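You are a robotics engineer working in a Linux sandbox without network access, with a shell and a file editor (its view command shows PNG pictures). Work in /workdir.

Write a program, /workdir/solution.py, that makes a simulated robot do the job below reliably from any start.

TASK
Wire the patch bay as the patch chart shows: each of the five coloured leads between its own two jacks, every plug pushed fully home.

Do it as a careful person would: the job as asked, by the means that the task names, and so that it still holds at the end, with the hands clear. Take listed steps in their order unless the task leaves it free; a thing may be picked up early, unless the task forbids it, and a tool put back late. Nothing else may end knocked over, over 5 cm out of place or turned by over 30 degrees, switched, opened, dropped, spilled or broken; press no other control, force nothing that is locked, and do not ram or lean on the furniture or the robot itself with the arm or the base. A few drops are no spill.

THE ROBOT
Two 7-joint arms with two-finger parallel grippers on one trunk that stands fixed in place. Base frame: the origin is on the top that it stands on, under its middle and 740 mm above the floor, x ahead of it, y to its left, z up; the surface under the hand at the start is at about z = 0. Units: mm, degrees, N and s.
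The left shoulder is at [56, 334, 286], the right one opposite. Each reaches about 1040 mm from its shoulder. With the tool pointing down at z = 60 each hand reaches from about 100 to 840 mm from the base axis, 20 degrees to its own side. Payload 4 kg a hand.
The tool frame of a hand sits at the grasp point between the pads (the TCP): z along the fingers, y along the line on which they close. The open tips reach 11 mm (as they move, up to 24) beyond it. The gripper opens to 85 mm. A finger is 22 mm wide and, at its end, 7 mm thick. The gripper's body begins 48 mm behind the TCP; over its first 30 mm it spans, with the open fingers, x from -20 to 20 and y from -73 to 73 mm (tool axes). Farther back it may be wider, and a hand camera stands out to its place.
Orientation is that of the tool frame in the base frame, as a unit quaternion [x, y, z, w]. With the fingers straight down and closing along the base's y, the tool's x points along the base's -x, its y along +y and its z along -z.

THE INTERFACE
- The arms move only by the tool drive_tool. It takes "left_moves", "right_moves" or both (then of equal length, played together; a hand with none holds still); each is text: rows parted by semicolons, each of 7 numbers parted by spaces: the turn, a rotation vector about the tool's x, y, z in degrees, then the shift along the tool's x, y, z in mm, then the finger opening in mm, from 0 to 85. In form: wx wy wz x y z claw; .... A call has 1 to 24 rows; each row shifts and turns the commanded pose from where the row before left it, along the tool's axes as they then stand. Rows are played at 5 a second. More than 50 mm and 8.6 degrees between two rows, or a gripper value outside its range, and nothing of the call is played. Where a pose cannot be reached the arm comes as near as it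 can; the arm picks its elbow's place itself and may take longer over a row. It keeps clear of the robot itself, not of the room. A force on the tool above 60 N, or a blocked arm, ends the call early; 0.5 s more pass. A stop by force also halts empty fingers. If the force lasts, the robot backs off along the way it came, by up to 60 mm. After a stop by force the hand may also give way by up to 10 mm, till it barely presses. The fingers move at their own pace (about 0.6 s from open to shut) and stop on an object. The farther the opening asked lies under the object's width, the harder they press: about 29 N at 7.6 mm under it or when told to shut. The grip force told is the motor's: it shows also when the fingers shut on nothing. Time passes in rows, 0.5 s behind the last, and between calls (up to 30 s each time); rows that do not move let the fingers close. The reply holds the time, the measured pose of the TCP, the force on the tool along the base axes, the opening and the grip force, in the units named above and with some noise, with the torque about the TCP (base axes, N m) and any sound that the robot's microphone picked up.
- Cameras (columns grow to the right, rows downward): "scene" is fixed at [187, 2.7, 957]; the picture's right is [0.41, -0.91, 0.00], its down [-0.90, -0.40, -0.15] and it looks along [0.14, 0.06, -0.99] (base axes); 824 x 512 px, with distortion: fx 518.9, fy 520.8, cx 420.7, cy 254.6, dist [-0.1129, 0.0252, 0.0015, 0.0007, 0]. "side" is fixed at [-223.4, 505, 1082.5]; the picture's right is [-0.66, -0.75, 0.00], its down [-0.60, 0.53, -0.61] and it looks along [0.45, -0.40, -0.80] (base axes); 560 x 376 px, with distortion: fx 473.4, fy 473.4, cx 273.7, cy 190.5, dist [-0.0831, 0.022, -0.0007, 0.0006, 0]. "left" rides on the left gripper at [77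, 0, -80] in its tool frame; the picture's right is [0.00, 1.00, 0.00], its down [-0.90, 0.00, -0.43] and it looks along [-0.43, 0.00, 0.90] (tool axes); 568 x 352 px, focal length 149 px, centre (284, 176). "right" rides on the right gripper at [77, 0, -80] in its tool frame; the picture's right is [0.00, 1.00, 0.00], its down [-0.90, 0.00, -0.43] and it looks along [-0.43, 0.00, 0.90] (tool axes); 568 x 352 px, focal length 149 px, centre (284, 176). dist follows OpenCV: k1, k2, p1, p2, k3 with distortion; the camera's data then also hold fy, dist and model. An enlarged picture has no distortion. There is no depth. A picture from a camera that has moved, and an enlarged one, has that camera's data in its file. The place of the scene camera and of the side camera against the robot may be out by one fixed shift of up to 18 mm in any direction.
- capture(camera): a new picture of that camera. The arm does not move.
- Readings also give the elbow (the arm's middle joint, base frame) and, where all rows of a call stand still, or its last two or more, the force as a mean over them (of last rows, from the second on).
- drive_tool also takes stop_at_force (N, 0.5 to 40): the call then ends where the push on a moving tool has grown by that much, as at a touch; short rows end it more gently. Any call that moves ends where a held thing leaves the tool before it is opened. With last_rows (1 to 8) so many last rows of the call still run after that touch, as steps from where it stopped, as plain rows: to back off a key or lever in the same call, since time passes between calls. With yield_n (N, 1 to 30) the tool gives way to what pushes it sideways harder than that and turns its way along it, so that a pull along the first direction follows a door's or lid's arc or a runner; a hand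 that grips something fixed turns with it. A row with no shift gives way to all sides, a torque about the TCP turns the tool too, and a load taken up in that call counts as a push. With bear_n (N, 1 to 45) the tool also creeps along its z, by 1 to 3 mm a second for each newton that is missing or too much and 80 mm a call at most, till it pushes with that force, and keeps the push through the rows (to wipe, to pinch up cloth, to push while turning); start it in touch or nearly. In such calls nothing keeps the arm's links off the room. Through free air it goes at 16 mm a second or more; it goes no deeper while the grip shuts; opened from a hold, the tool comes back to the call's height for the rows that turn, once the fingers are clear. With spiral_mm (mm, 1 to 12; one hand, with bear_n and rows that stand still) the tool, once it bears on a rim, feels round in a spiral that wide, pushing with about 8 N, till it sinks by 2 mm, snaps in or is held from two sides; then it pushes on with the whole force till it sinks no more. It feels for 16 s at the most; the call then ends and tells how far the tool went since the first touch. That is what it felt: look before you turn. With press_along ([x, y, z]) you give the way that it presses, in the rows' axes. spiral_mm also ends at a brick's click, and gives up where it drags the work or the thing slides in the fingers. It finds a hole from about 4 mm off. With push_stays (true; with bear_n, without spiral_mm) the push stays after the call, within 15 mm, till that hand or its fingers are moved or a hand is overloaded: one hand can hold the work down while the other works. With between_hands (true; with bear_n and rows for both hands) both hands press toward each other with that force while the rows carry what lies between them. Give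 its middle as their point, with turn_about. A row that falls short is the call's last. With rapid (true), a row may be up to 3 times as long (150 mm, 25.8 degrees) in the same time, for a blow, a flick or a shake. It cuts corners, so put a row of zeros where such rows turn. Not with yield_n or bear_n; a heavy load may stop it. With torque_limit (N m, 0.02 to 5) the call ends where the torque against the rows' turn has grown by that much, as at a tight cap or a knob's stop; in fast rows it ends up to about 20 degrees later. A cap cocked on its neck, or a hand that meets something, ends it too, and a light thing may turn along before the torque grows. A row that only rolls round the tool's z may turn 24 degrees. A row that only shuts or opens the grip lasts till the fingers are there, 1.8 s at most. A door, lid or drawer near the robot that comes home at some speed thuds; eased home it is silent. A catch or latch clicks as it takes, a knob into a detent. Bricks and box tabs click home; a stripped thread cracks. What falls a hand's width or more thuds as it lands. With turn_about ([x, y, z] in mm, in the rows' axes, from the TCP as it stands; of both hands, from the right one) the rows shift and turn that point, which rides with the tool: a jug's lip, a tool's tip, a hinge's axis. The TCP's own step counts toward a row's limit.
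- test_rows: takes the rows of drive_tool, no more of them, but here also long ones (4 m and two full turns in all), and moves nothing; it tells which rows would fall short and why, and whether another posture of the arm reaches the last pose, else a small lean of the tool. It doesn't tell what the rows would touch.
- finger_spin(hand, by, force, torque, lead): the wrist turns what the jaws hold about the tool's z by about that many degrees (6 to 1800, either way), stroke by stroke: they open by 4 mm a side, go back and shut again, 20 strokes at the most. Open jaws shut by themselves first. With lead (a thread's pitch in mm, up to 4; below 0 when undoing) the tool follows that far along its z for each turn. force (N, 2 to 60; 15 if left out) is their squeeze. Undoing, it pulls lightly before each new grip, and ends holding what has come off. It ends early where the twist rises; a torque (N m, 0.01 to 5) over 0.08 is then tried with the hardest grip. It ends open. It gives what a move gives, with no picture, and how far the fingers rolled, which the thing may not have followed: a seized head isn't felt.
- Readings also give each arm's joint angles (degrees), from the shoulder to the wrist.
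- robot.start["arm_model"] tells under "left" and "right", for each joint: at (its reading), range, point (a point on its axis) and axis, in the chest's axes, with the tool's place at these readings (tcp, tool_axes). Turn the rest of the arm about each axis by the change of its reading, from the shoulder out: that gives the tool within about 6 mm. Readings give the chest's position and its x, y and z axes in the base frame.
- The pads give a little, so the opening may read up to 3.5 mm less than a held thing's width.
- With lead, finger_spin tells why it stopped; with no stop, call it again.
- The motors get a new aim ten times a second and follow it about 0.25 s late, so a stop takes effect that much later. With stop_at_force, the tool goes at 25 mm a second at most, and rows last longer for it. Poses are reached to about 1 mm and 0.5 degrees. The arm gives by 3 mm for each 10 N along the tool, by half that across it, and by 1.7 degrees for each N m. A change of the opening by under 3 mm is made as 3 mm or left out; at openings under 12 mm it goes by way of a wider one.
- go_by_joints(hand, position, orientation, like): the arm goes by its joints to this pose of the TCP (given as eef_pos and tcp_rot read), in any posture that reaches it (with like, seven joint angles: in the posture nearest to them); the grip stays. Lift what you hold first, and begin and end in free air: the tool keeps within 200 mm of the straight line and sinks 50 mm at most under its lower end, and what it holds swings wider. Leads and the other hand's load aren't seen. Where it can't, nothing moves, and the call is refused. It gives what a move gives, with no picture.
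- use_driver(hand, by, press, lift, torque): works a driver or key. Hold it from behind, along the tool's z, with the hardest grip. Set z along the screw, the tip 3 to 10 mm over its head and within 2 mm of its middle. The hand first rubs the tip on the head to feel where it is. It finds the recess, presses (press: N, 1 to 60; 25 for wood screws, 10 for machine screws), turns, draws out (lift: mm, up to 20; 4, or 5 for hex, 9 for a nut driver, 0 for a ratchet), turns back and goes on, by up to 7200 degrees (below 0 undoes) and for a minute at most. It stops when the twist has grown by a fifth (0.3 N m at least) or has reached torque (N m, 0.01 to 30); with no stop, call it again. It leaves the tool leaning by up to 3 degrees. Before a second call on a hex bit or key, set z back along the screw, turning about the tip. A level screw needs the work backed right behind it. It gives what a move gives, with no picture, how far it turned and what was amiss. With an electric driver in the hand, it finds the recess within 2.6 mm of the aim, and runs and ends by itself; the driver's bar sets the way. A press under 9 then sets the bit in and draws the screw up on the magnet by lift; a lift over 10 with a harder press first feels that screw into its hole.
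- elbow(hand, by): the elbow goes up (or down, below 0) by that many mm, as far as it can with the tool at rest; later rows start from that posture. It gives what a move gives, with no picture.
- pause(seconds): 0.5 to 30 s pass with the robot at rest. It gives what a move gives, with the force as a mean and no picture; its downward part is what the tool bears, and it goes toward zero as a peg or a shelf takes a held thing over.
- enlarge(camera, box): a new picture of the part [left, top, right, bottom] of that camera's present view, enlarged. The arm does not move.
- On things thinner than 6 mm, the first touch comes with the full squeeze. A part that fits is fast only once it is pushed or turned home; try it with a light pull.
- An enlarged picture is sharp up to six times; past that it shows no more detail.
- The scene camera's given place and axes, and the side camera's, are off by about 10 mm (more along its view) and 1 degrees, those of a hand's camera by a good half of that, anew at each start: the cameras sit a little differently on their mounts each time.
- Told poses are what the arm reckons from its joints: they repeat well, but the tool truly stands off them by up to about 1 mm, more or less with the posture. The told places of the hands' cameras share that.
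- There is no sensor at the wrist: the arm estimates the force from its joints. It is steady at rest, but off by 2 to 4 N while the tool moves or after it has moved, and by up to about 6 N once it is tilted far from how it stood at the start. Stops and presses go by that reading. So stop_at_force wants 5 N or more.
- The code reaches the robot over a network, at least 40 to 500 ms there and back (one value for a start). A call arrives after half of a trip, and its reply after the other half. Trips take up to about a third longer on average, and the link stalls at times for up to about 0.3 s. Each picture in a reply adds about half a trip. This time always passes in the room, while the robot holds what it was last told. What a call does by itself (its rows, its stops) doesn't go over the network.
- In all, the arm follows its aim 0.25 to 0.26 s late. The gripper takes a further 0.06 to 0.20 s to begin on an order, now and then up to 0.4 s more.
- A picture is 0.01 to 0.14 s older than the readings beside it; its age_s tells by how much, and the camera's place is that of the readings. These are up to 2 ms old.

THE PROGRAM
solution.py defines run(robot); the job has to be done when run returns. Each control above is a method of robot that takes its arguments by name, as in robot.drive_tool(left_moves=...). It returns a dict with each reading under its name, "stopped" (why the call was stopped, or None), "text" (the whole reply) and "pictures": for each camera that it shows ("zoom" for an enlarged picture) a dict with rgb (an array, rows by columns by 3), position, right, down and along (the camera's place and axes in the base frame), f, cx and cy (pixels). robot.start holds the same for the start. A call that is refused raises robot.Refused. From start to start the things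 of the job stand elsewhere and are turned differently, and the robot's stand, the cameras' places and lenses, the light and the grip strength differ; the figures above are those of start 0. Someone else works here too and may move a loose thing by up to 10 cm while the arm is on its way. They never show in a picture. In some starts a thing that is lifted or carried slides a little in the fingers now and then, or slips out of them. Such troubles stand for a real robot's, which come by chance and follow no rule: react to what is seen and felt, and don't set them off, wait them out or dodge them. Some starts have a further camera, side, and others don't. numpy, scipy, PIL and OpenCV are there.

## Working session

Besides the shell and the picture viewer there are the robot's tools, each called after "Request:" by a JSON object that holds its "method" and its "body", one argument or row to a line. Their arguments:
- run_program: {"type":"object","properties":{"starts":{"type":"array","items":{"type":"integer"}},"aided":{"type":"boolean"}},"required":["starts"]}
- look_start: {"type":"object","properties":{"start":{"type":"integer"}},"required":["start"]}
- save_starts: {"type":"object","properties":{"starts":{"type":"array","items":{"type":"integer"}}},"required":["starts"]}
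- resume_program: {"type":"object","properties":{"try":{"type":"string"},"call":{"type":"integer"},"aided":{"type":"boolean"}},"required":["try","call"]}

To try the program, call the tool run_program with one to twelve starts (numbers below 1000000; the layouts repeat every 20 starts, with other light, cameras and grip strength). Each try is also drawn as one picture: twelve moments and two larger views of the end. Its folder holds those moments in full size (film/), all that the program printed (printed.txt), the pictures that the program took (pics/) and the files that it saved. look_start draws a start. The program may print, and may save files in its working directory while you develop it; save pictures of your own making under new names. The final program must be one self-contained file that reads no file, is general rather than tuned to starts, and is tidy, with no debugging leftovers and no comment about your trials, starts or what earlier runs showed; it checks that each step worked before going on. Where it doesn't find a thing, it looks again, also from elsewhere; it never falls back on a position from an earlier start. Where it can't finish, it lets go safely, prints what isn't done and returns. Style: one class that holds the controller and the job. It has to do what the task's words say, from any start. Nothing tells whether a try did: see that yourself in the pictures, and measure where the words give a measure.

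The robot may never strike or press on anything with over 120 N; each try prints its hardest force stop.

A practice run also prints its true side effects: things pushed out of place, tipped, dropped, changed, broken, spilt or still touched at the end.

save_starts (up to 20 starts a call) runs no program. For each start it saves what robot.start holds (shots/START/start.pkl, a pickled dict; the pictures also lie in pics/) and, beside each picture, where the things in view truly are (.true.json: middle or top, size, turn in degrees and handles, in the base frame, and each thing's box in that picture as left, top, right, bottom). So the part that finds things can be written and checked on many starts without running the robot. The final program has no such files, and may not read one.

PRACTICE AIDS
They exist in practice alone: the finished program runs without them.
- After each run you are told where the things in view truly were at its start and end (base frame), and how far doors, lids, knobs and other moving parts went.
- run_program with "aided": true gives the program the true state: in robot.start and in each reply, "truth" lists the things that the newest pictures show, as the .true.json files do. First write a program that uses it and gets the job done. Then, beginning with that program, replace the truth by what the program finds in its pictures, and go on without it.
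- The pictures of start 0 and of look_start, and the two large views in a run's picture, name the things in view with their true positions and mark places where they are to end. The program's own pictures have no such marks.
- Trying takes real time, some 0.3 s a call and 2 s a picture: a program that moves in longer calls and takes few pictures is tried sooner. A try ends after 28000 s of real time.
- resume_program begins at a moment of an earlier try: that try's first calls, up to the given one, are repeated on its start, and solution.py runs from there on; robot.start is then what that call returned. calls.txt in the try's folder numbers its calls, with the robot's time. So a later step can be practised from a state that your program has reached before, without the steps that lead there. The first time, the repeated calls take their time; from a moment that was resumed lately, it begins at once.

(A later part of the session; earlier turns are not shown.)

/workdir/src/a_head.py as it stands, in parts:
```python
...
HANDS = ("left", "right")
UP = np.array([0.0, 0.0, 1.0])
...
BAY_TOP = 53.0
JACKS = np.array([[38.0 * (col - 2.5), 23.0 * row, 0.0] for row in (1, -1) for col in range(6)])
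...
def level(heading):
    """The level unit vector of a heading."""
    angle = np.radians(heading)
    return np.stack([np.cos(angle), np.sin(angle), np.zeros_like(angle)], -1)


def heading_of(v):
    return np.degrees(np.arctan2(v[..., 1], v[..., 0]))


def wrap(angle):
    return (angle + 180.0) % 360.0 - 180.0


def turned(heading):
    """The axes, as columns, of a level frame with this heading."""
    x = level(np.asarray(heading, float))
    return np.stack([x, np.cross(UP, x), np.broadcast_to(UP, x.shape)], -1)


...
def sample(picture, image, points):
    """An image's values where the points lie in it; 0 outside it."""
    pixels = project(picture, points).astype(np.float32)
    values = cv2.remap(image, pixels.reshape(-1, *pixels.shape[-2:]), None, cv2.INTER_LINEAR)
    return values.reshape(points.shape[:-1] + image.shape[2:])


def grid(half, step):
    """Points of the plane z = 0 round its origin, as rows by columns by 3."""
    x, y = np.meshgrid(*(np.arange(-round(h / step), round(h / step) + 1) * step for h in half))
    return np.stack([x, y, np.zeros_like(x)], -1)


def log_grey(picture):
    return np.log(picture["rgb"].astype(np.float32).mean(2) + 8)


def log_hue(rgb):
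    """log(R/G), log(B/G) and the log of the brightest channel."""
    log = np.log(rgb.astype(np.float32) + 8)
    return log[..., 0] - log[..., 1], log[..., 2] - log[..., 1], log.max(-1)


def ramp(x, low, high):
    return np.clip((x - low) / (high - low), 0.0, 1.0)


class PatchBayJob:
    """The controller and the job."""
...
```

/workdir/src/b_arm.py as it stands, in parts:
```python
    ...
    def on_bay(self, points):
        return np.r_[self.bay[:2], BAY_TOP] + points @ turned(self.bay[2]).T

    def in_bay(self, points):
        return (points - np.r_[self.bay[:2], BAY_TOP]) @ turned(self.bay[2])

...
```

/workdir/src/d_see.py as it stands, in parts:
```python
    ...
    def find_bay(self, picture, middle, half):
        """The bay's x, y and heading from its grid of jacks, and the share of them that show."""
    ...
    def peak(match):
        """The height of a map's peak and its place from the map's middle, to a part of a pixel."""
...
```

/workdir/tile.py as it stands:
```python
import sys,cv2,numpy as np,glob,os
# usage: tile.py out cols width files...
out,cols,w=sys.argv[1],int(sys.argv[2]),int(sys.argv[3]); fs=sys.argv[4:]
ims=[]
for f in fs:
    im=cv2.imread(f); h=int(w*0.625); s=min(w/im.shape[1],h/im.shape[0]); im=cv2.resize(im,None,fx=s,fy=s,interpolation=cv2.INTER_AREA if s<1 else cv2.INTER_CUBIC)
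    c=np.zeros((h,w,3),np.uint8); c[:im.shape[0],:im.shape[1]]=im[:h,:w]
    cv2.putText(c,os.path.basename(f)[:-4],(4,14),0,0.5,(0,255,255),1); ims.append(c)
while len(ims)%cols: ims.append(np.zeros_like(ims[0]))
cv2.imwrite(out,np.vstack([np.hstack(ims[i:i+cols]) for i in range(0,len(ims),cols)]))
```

View /workdir/v/a.png

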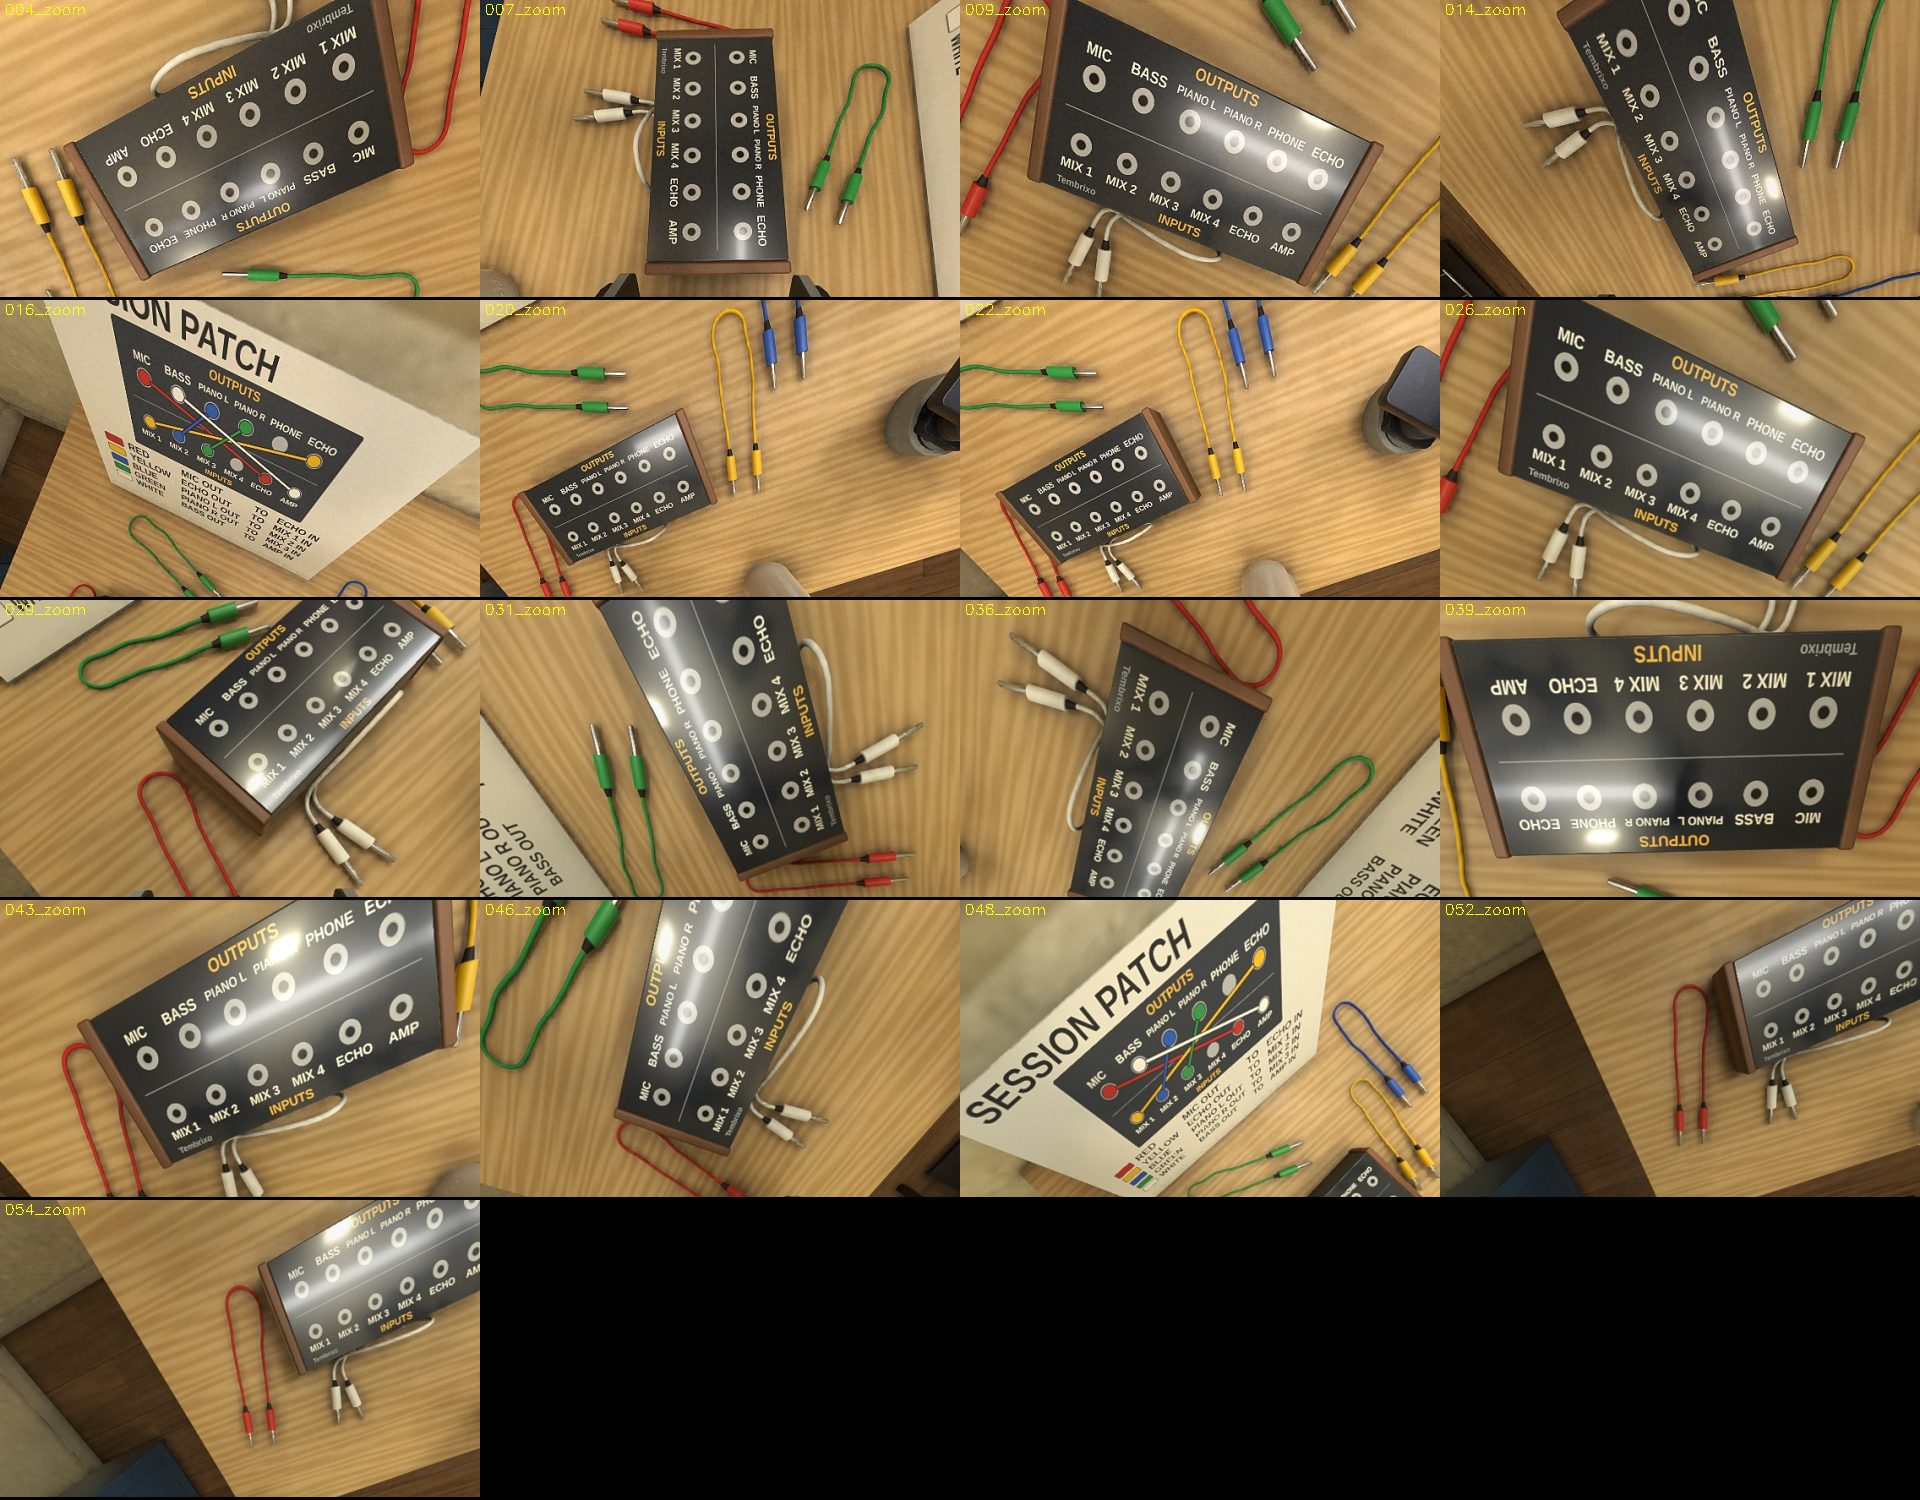

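```bash
cd /workdir && cat ch.py | head -30 && cat > dev.py <<'E'
import pickle,json,glob,time,sys,types,os
src=''.join(open(f).read() for f in sorted(glob.glob('/workdir/src/[a-y]_*.py')))
exec(compile(src,'solution','exec'))
from PIL import Image
def load(p):
    d=json.load(open(p+'.json')); d={k:(np.array(v) if isinstance(v,list) else v) for k,v in d.items()}
    d['rgb']=np.array(Image.open(p+'.png').convert('RGB')); return d
def truth(i):
    th={}
    for f in sorted(glob.glob(f'/workdir/shots/{i}/pics/*.true.json')):
        for t in json.load(open(f))['things']: th[(t['name'],tuple(t['centre']))]=t
    return list(th.values())
def job(i):
    s=pickle.load(open(f'/workdir/shots/{i%20}/start.pkl','rb')); return PatchBayJob(types.SimpleNamespace(start=s))
np.set_printoptions(precision=2,suppress=True,linewidth=160)
E
cat runs/008_start2/pics/026_zoom.json; python - <<'E'
from dev import *
J=job(2)
for n in (4,7,9,14,26,29,31,36,39,43,46):
    p=load(f'runs/008_start2/pics/{n:03d}_zoom')
    bay,share=J.find_bay(p,(373,272),(130,130))
    step=0.33;qs=[]
    for jack in JACKS:
        points = np.r_[bay[:2], BAY_TOP] + (jack + grid((21, 21), step)) @ turned(bay[2]).T
        grey = sample(p, log_grey(p), points)
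        radius = np.hypot(*np.mgrid[-33:34, -33:34]) * step
        ring = ramp(radius, 3.2, 3.8) * ramp(radius, 8.3, 7.7)
        match = cv2.matchTemplate(grey, ring.astype(np.float32), cv2.TM_CCOEFF_NORMED)
        qs.append(J.peak(match)[0]*(grey.min()>0))
    print(n,bay,round(share,2),np.array(qs))
E
```

```text
from vis1 import *
from scipy.spatial.transform import Rotation as Rot
def load(f):
    d=json.load(open(f+'.json')); d={k:(np.array(v) if isinstance(v,list) else v) for k,v in d.items()}; d['rgb']=cv2.imread(f+'.png')[...,::-1].copy(); return d
if __name__=='__main__':
    z=load('runs/003_start0/pics/004_zoom'); c=load('runs/003_start0/pics/005_zoom')
    uv=np.array([[273,145],[339,176],[405,206],[472,237],[539,268],[607,299],[233,226],[300,257],[367,288],[434,319],[501,350],[569,382]],float)
    P=JACKS@yawm(np.radians(-91.3)).T+[301,33.5,54]
    def mod(p,x):
        R=Rot.from_rotvec(x[3:]).as_matrix(); return dict(p,position=p['position']+x[:3],right=R@p['right'],down=R@p['down'],along=R@p['along'])
    # card: bottom-left, top-right corners, left edge and bottom edge
    C=np.array([609,-27,0]); Rc=yawm(np.radians(-89))
    def card(a,b,lean): return C+Rc@np.array([a,-96.5+b*np.sin(lean),b*np.cos(lean)])
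    def res(x):
        m=mod(c,x[:6]); H=265/np.cos(x[6])
        return np.r_[(project(mod(z,x[:6]),P)-uv).ravel(),x[:3]/15,x[3:6]/.02,project(m,card(-210,0,x[6]))-[67,352],project(m,card(210,H,x[6]))-[783,234]]
    r=least_squares(res,np.r_[np.zeros(6),.45],x_scale=[10]*3+[.01]*4); print(r.x,np.degrees(r.x[6]),265/np.cos(r.x[6]),r.fun.round(1))
    l=r.x[6]; R=Rc@np.array([[1,0,0],[0,-np.sin(l),0],[0,-np.cos(l),0]])
    im=rectify(mod(c,r.x[:6]),c['rgb'][...,::-1],card(0,150,l),R,(230,170),.5)
    for g in range(-220,230,20): cv2.line(im,(2*(g+230),0),(2*(g+230),10),(0,0,255)); cv2.putText(im,str(g),(2*(g+230)-10,22),0,.35,(0,0,255))
    for g in range(0,320,20): cv2.line(im,(0,2*(320-g)),(10,2*(320-g)),(0,0,255)); cv2.putText(im,str(g),(12,2*(320-g)+3),0,.35,(0,0,255))
    L=pickle.load(open('runs/006_start0/log.pkl','rb')); c=L[4][1]; c1=L[3][1]
    a=rectify(c,c['rgb'][...,::-1],np.array([0,0,140.]),np.array([[1,0,0],[0,0,1],[0,-1,0]]),(120,170),.5)
    b=rectify(c1,c1['rgb'][...,::-1],np.array([0,0,140.]),np.array([[0,0,0],[1,0,1],[0,-1,0]]),(120,170),.5)
    for q in (a,b):
        for g in range(-100,120,50): cv2.line(q,(2*(g+120),0),(2*(g+120),680),(0,255,255))
        for g in range(0,320,50): cv2.line(q,(0,2*(310-g)),(480,2*(310-g)),(0,255,255))
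    cv2.imwrite('v/a.png',np.hstack([im,a,b]))
{"position": [372.7, 271.7, 342.7], "right": [-0.3784, -0.9257, -0.0048], "down": [-0.8355, 0.3393, 0.4321], "along": [-0.3983, 0.1676, -0.9018], "f": 368.8, "cx": 289.0, "cy": 369.4, "age_s": 0.025}4 [ 373.   270.5 -134. ] 0.99 [0.89 0.9  0.7  0.81 0.9  0.9  0.9  0.91 0.92 0.92 0.92 0.93]
7 [ 370.  269. -134.] 0.99 [0.92 0.93 0.93 0.91 0.91 0.76 0.93 0.93 0.94 0.92 0.92 0.92]
9 [ 371.5  272.  -134. ] 0.97 [0.91 0.91 0.73 0.73 0.75 0.77 0.91 0.92 0.92 0.88 0.89 0.92]
14 [ 371.5  270.5 -134. ] 0.95 [0.   0.92 0.75 0.76 0.73 0.79 0.   0.93 0.92 0.92 0.85 0.92]
26 [ 434.5  330.5 -134. ] 0.82 [0.   0.   0.82 0.84 0.71 0.74 0.   0.33 0.82 0.84 0.85 0.82]
29 [ 382.   267.5 -132.5] 0.7 [0.78 0.81 0.81 0.81 0.83 0.   0.6  0.8  0.83 0.72 0.82 0.  ]
31 [ 397.   294.5 -134. ] 0.78 [0.2  0.83 0.82 0.62 0.62 0.65 0.39 0.84 0.83 0.85 0.84 0.82]
36 [ 398.5  306.5 -134. ] 0.66 [0.   0.82 0.69 0.66 0.73 0.75 0.   0.83 0.84 0.84 0.81 0.83]
39 [ 394.   300.5 -134. ] 0.82 [0.   0.84 0.84 0.83 0.62 0.72 0.36 0.84 0.84 0.84 0.82 0.8 ]
43 [ 379.  269. -134.] 0.8 [0.81 0.76 0.54 0.66 0.63 0.   0.82 0.82 0.81 0.8  0.83 0.86]
46 [ 403.   294.5 -134. ] 0.75 [0.   0.8  0.7  0.73 0.74 0.   0.   0.81 0.84 0.84 0.81 0.  ]
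```

```bash
cd /workdir && cat > t_col.py <<'E'
from dev import *
def plugs(i):
    out=[]
    for t in truth(i):
        if t['name'].endswith('plug'):
            a=level(np.float64(t['yaw']-90)); out.append((t['name'].split()[0],np.array(t['centre'])-10*a,a))
    return out
if __name__=='__main__':
  for i in range(4):
    L=pickle.load(open(f'runs/008_start{i}/log.pkl','rb')); J=job(i); J.bay=L['bay']
    for h in HANDS:
        if h not in L['mounts']: continue
        res={}
        for p in L[h+'_over']:
            def add(k,pts):
                v=sample(p,p['rgb'],pts[None])[0]
                if v.max(-1).min()>0: res.setdefault(k,[]).append(np.array(log_hue(np.median(v,0))))
            for k,c,a in plugs(i):
                s=np.cross(a,UP); T=np.linspace(-12,12,9)[:,None]
                add(k,np.vstack([c+T*a+u*s for u in(-3,0,3)])); add('wood',np.vstack([c+T*a+u*s for u in(-16,16)])); add('pin',c+(T+33)*a); add('boot',c+(T/6-22)*a)
            add('top',J.on_bay(grid((100,10),5).reshape(-1,3))); add('cheek',J.on_bay(grid((1,50),1).reshape(-1,3)+[132*(1 if h=='right' else -1),0,0]))
            add('ring',J.on_bay((JACKS[:,None]+5.7*level(np.arange(0,360,30.))).reshape(-1,3)))
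        print(i,h,' '.join(f"{k}:{np.median(v,0)[0]:.2f},{np.median(v,0)[1]:.2f},{np.median(v,0)[2]:.1f}" for k,v in sorted(res.items())))
E
python t_col.py; ls runs/007_start0/pics runs/006_start0/pics | tr '\n' ' '
```

```text
0 left boot:0.16,-0.33,4.3 cheek:0.27,-0.31,4.7 green:-0.39,-0.54,4.8 pin:0.13,-0.31,5.0 red:1.05,-0.26,5.1 white:0.03,-0.17,5.4 wood:0.22,-0.46,4.9
0 right blue:-0.30,0.42,5.1 boot:0.14,-0.36,4.2 cheek:0.32,-0.34,4.9 green:-0.84,-0.77,4.9 pin:0.08,-0.16,5.2 ring:0.02,-0.13,4.7 top:0.02,-0.13,4.0 wood:0.22,-0.46,5.1 yellow:0.26,-1.38,5.4
1 left boot:0.30,-0.20,4.0 cheek:0.32,-0.28,4.6 pin:0.14,-0.23,4.9 red:1.12,-0.26,5.1 white:0.10,-0.17,5.2 wood:0.29,-0.42,4.8
1 right blue:-0.21,0.41,4.9 boot:0.17,-0.35,4.5 cheek:0.40,-0.38,4.8 green:-0.63,-0.74,4.8 pin:0.17,-0.42,5.0 red:1.13,-0.31,5.1 ring:0.11,-0.14,5.0 top:0.11,-0.15,4.0 white:0.29,-0.31,5.0 wood:0.33,-0.49,4.9 yellow:0.33,-1.22,5.4
2 right blue:-0.33,0.47,5.2 boot:0.12,-0.32,4.2 cheek:0.04,-0.06,4.7 green:-0.84,-0.78,5.1 pin:0.09,-0.17,5.2 red:0.86,-0.37,5.3 ring:0.19,-0.18,4.5 top:0.05,-0.12,4.2 white:0.08,-0.17,5.5 wood:0.24,-0.44,5.2 yellow:0.25,-1.24,5.5
3 left boot:0.12,-0.23,3.9 cheek:0.28,-0.31,4.7 green:-0.53,-0.59,4.8 pin:0.07,-0.16,5.0 red:1.01,-0.23,5.1 white:0.05,-0.19,5.3 wood:0.24,-0.45,4.9
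3 right blue:-0.37,0.53,5.1 boot:0.07,-0.16,3.9 cheek:0.32,-0.31,4.8 green:-0.81,-0.73,4.8 pin:0.08,-0.14,5.1 wood:0.24,-0.41,5.0 yellow:0.26,-1.17,5.4
runs/006_start0/pics: 000_left.json 000_left.png 000_right.json 000_right.png 000_scene.json 000_scene.png 000_side.json 000_side.png 008_zoom.json 008_zoom.png 010_zoom.json 010_zoom.png 014_zoom.json 014_zoom.png 018_left.json 018_left.png 020_left.json 020_left.png 025_scene.json 025_scene.png  runs/007_start0/pics: 026_scene.json 026_scene.png 
```

```bash
cd /workdir && python - <<'E'
from dev import *
ims=[]
for i in (0,1,3):
    L=pickle.load(open(f'runs/008_start{i}/log.pkl','rb'))
    for h in HANDS:
        cv2.imwrite(f'v/o{i}{h}.png',L[h+'_over'][0]['rgb'][...,::-1]); print(L[h+'_over'][0]['rgb'].shape, L[h+'_over'][0]['f'])
E
python tile.py v/a.png 3 640 v/o?*.png runs/006_start0/pics/0{08,10,14}_zoom.png
```

```text
(352, 568, 3) 281.6
(352, 568, 3) 270.9
(352, 568, 3) 272.6
(352, 568, 3) 270.0
(352, 568, 3) 268.3
(352, 568, 3) 277.1
```

View /workdir/v/a.png

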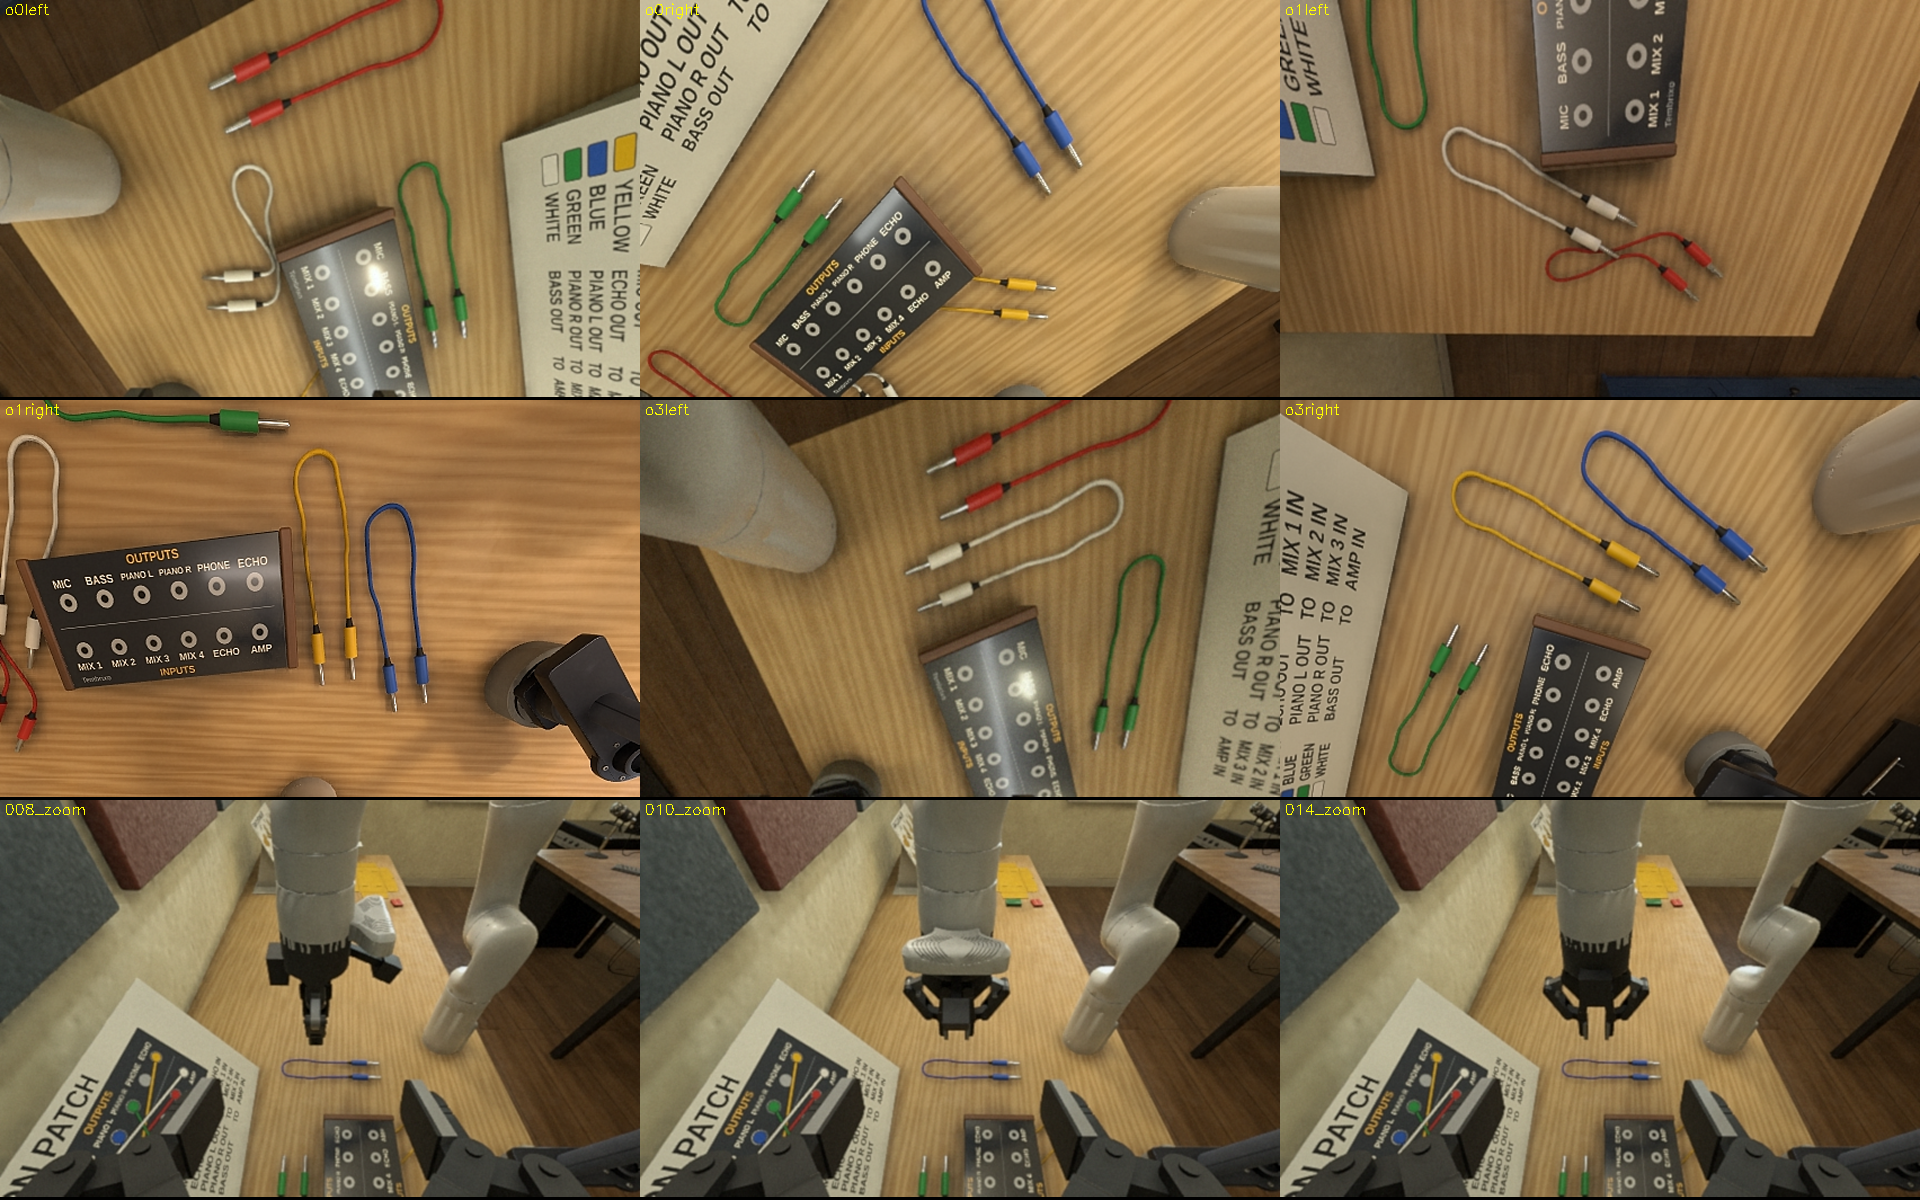

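```bash
cd /workdir && cat > t_lay.py <<'E'
from dev import *
from t_col import plugs
import pickle
B={}
for i in range(20):
    J=job(i); pics=list(J.robot.start['pictures'].values())
    b=[t for t in truth(i) if t['name']=='patch bay']
    if b: J.bay=np.r_[b[0]['centre'][:2],b[0]['yaw']]
    else: J.bay=np.median([J.find_bay(p,(380,170),(260,440))[0] for p in pics],0)
    B[i]=J.bay
    casts=[np.array(log_hue(np.median(sample(p,p['rgb'],J.on_bay(grid((100,40),5))).reshape(-1,3),0)))[:2] for p in pics]
    print(i,J.bay.round(),' '.join(f"{k[0]}({J.in_bay(c)[0]:.0f},{J.in_bay(c)[1]:.0f},{wrap(heading_of(a)-J.bay[2]):.0f})" for k,c,a in sorted(plugs(i),key=lambda p:p[0])), np.ravel(casts[-2:]))
pickle.dump(B,open('bays.pkl','wb'))
E
python t_lay.py
```

```text
0 [302.  43. -90.] b(258,-21,-92) b(298,-21,-92) g(34,97,0) g(34,137,0) r(-298,-26,-90) r(-258,-26,-90) w(-112,-121,-108) w(-73,-134,-108) y(139,-158,-50) y(170,-132,-52) [ 0.03 -0.12  0.02 -0.11]
1 [ 383.  257. -130.] b(266,-105,-78) b(305,-97,-78) g(105,157,-9) g(110,197,-9) r(-263,-99,-132) r(-234,-125,-132) w(-206,15,-121) w(-172,-6,-119) y(174,-58,-85) y(214,-55,-85) [ 0.09 -0.06  0.04 -0.11]
2 [ 373.  272. -134.] b(270,89,-96) b(310,84,-96) g(22,125,-25) g(38,161,-25) r(-242,-105,-107) r(-204,-117,-107) w(-92,-128,-102) w(-65,-135,-84) y(177,-33,-101) y(216,-41,-101) [ 0.02 -0.11  0.07 -0.13]
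3 [231.  35. -83.] b(217,-104,-107) b(256,-116,-107) g(33,138,-18) g(46,177,-18) r(-297,61,-91) r(-257,60,-91) w(-224,6,-91) w(-184,6,-91) y(174,6,-100) y(212,-1,-100) [ 0.04 -0.14  0.   -0.09]
4 [250.  52. -99.] b(258,78,-79) b(298,86,-79) g(22,145,34) g(-1,178,34) r(-285,-108,-55) r(-252,-86,-55) w(-230,59,-66) w(-193,75,-66) y(190,25,-78) y(230,33,-78) [ 0.03 -0.15  0.03 -0.04]
5 [ 415.  342. -132.] b(256,32,-100) b(295,25,-100) g(25,146,-1) g(26,186,-1) r(-292,-85,-90) r(-253,-86,-90) w(-253,17,-68) w(-216,32,-68) y(167,-11,-97) y(207,-15,-97) [ 0.   -0.1   0.03 -0.1 ]
6 [311.  40. -88.] b(165,-76,-88) b(205,-74,-88) g(55,93,10) g(47,133,10) r(-313,-49,-103) r(-274,-57,-103) w(-116,-169,-67) w(-79,-154,-67) y(53,-195,-74) y(92,-183,-74) [ 0.01 -0.11  0.02 -0.1 ]
7 [ 384.  231. -140.] b(277,-129,-60) b(314,-109,-64) g(71,113,3) g(69,153,3) r(-282,-177,-100) r(-242,-184,-100) w(-227,-76,-78) w(-188,-68,-78) y(182,-108,-100) y(227,-114,-100) [ 0.05 -0.09  0.02 -0.16]
8 [ 376.  244. -139.] b(259,-55,-96) b(299,-59,-96) g(83,116,4) g(80,156,4) r(-250,-150,-97) r(-210,-155,-97) w(-82,-166,-77) w(-44,-157,-77) y(141,-149,-62) y(176,-131,-63) [ 0.05 -0.07 -0.02 -0.03]
9 [245.  34. -90.] b(248,73,-74) b(286,84,-74) g(1,163,20) g(-17,194,18) r(-314,-56,-106) r(-276,-67,-106) w(-230,74,-120) w(-189,61,-118) y(166,-46,-84) y(206,-41,-84) [ 0.06 -0.13  0.08 -0.13]
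10 [312.  38. -86.] b(212,-114,-88) b(252,-113,-88) g(82,94,-4) g(85,133,-4) r(-322,7,-92) r(-282,6,-92) w(-223,38,-98) w(-184,31,-98) y(101,-157,-91) y(141,-158,-91) [-0.02 -0.02  0.   -0.06]
11 [ 406.  345. -136.] b(170,-100,-79) b(209,-93,-79) g(-4,130,-11) g(3,169,-11) r(-311,-86,-69) r(-273,-73,-69) w(-225,90,-68) w(-188,105,-68) y(159,68,-87) y(198,70,-87) [ 0.02 -0.11  0.09 -0.16]
12 [265.  39. -88.] b(258,-90,-114) b(294,-107,-114) g(55,128,-12) g(63,168,-12) r(-309,16,-82) r(-268,22,-82) w(-217,-74,-98) w(-177,-80,-98) y(114,-122,-86) y(154,-119,-86) [ 0.05 -0.1   0.14 -0.19]
13 [ 383.  243. -131.] b(244,-71,-110) b(282,-85,-111) g(76,109,-10) g(83,148,-10) r(-276,-143,-99) r(-236,-149,-99) w(-216,-39,-85) w(-177,-36,-85) y(68,-166,-117) y(104,-184,-117) [ 0.09 -0.15  0.04 -0.06]
14 [238.  46. -84.] b(268,-12,-94) b(308,-15,-94) g(80,163,-15) g(91,201,-15) r(-289,42,-94) r(-249,40,-94) w(-210,23,-86) w(-170,25,-86) y(185,-6,-94) y(224,-10,-94) [ 0.09 -0.17  0.02 -0.16]
15 [ 358.  276. -125.] b(248,-90,-116) b(284,-108,-117) g(73,149,-7) g(83,188,-8) r(-252,-71,-94) r(-212,-74,-94) w(-208,33,-118) w(-175,19,-119) y(193,39,-94) y(233,37,-94) [ 0.04 -0.1   0.06 -0.14]
16 [269.  32. -88.] b(268,56,-128) b(300,32,-128) g(76,121,-32) g(97,155,-32) r(-329,35,-86) r(-289,39,-86) w(-248,76,-86) w(-208,79,-86) y(131,-154,-84) y(171,-150,-84) [ 0.05 -0.12  0.04 -0.15]
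17 [268. 100. -88.] b(246,-116,-72) b(284,-103,-74) g(112,94,12) g(104,134,12) r(-288,18,-86) r(-248,22,-86) w(-85,-168,-104) w(-46,-178,-102) y(65,-163,-62) y(99,-140,-58) [ 0.08 -0.13  0.02 -0.18]
18 [ 270.   48. -106.] b(266,-21,-102) b(305,-30,-102) g(31,190,8) g(25,230,8) r(-297,-3,-86) r(-258,-1,-86) w(-195,-151,-94) w(-154,-154,-94) y(179,61,-80) y(218,67,-80) [ 0.05 -0.11  0.   -0.13]
19 [270.  39. -90.] b(227,-131,-96) b(266,-134,-96) g(-7,96,2) g(-7,136,2) r(-305,-34,-90) r(-265,-35,-90) w(-146,-197,-90) w(-106,-197,-90) y(114,-145,-110) y(151,-160,-110) [ 0.06 -0.12  0.08 -0.15]
```

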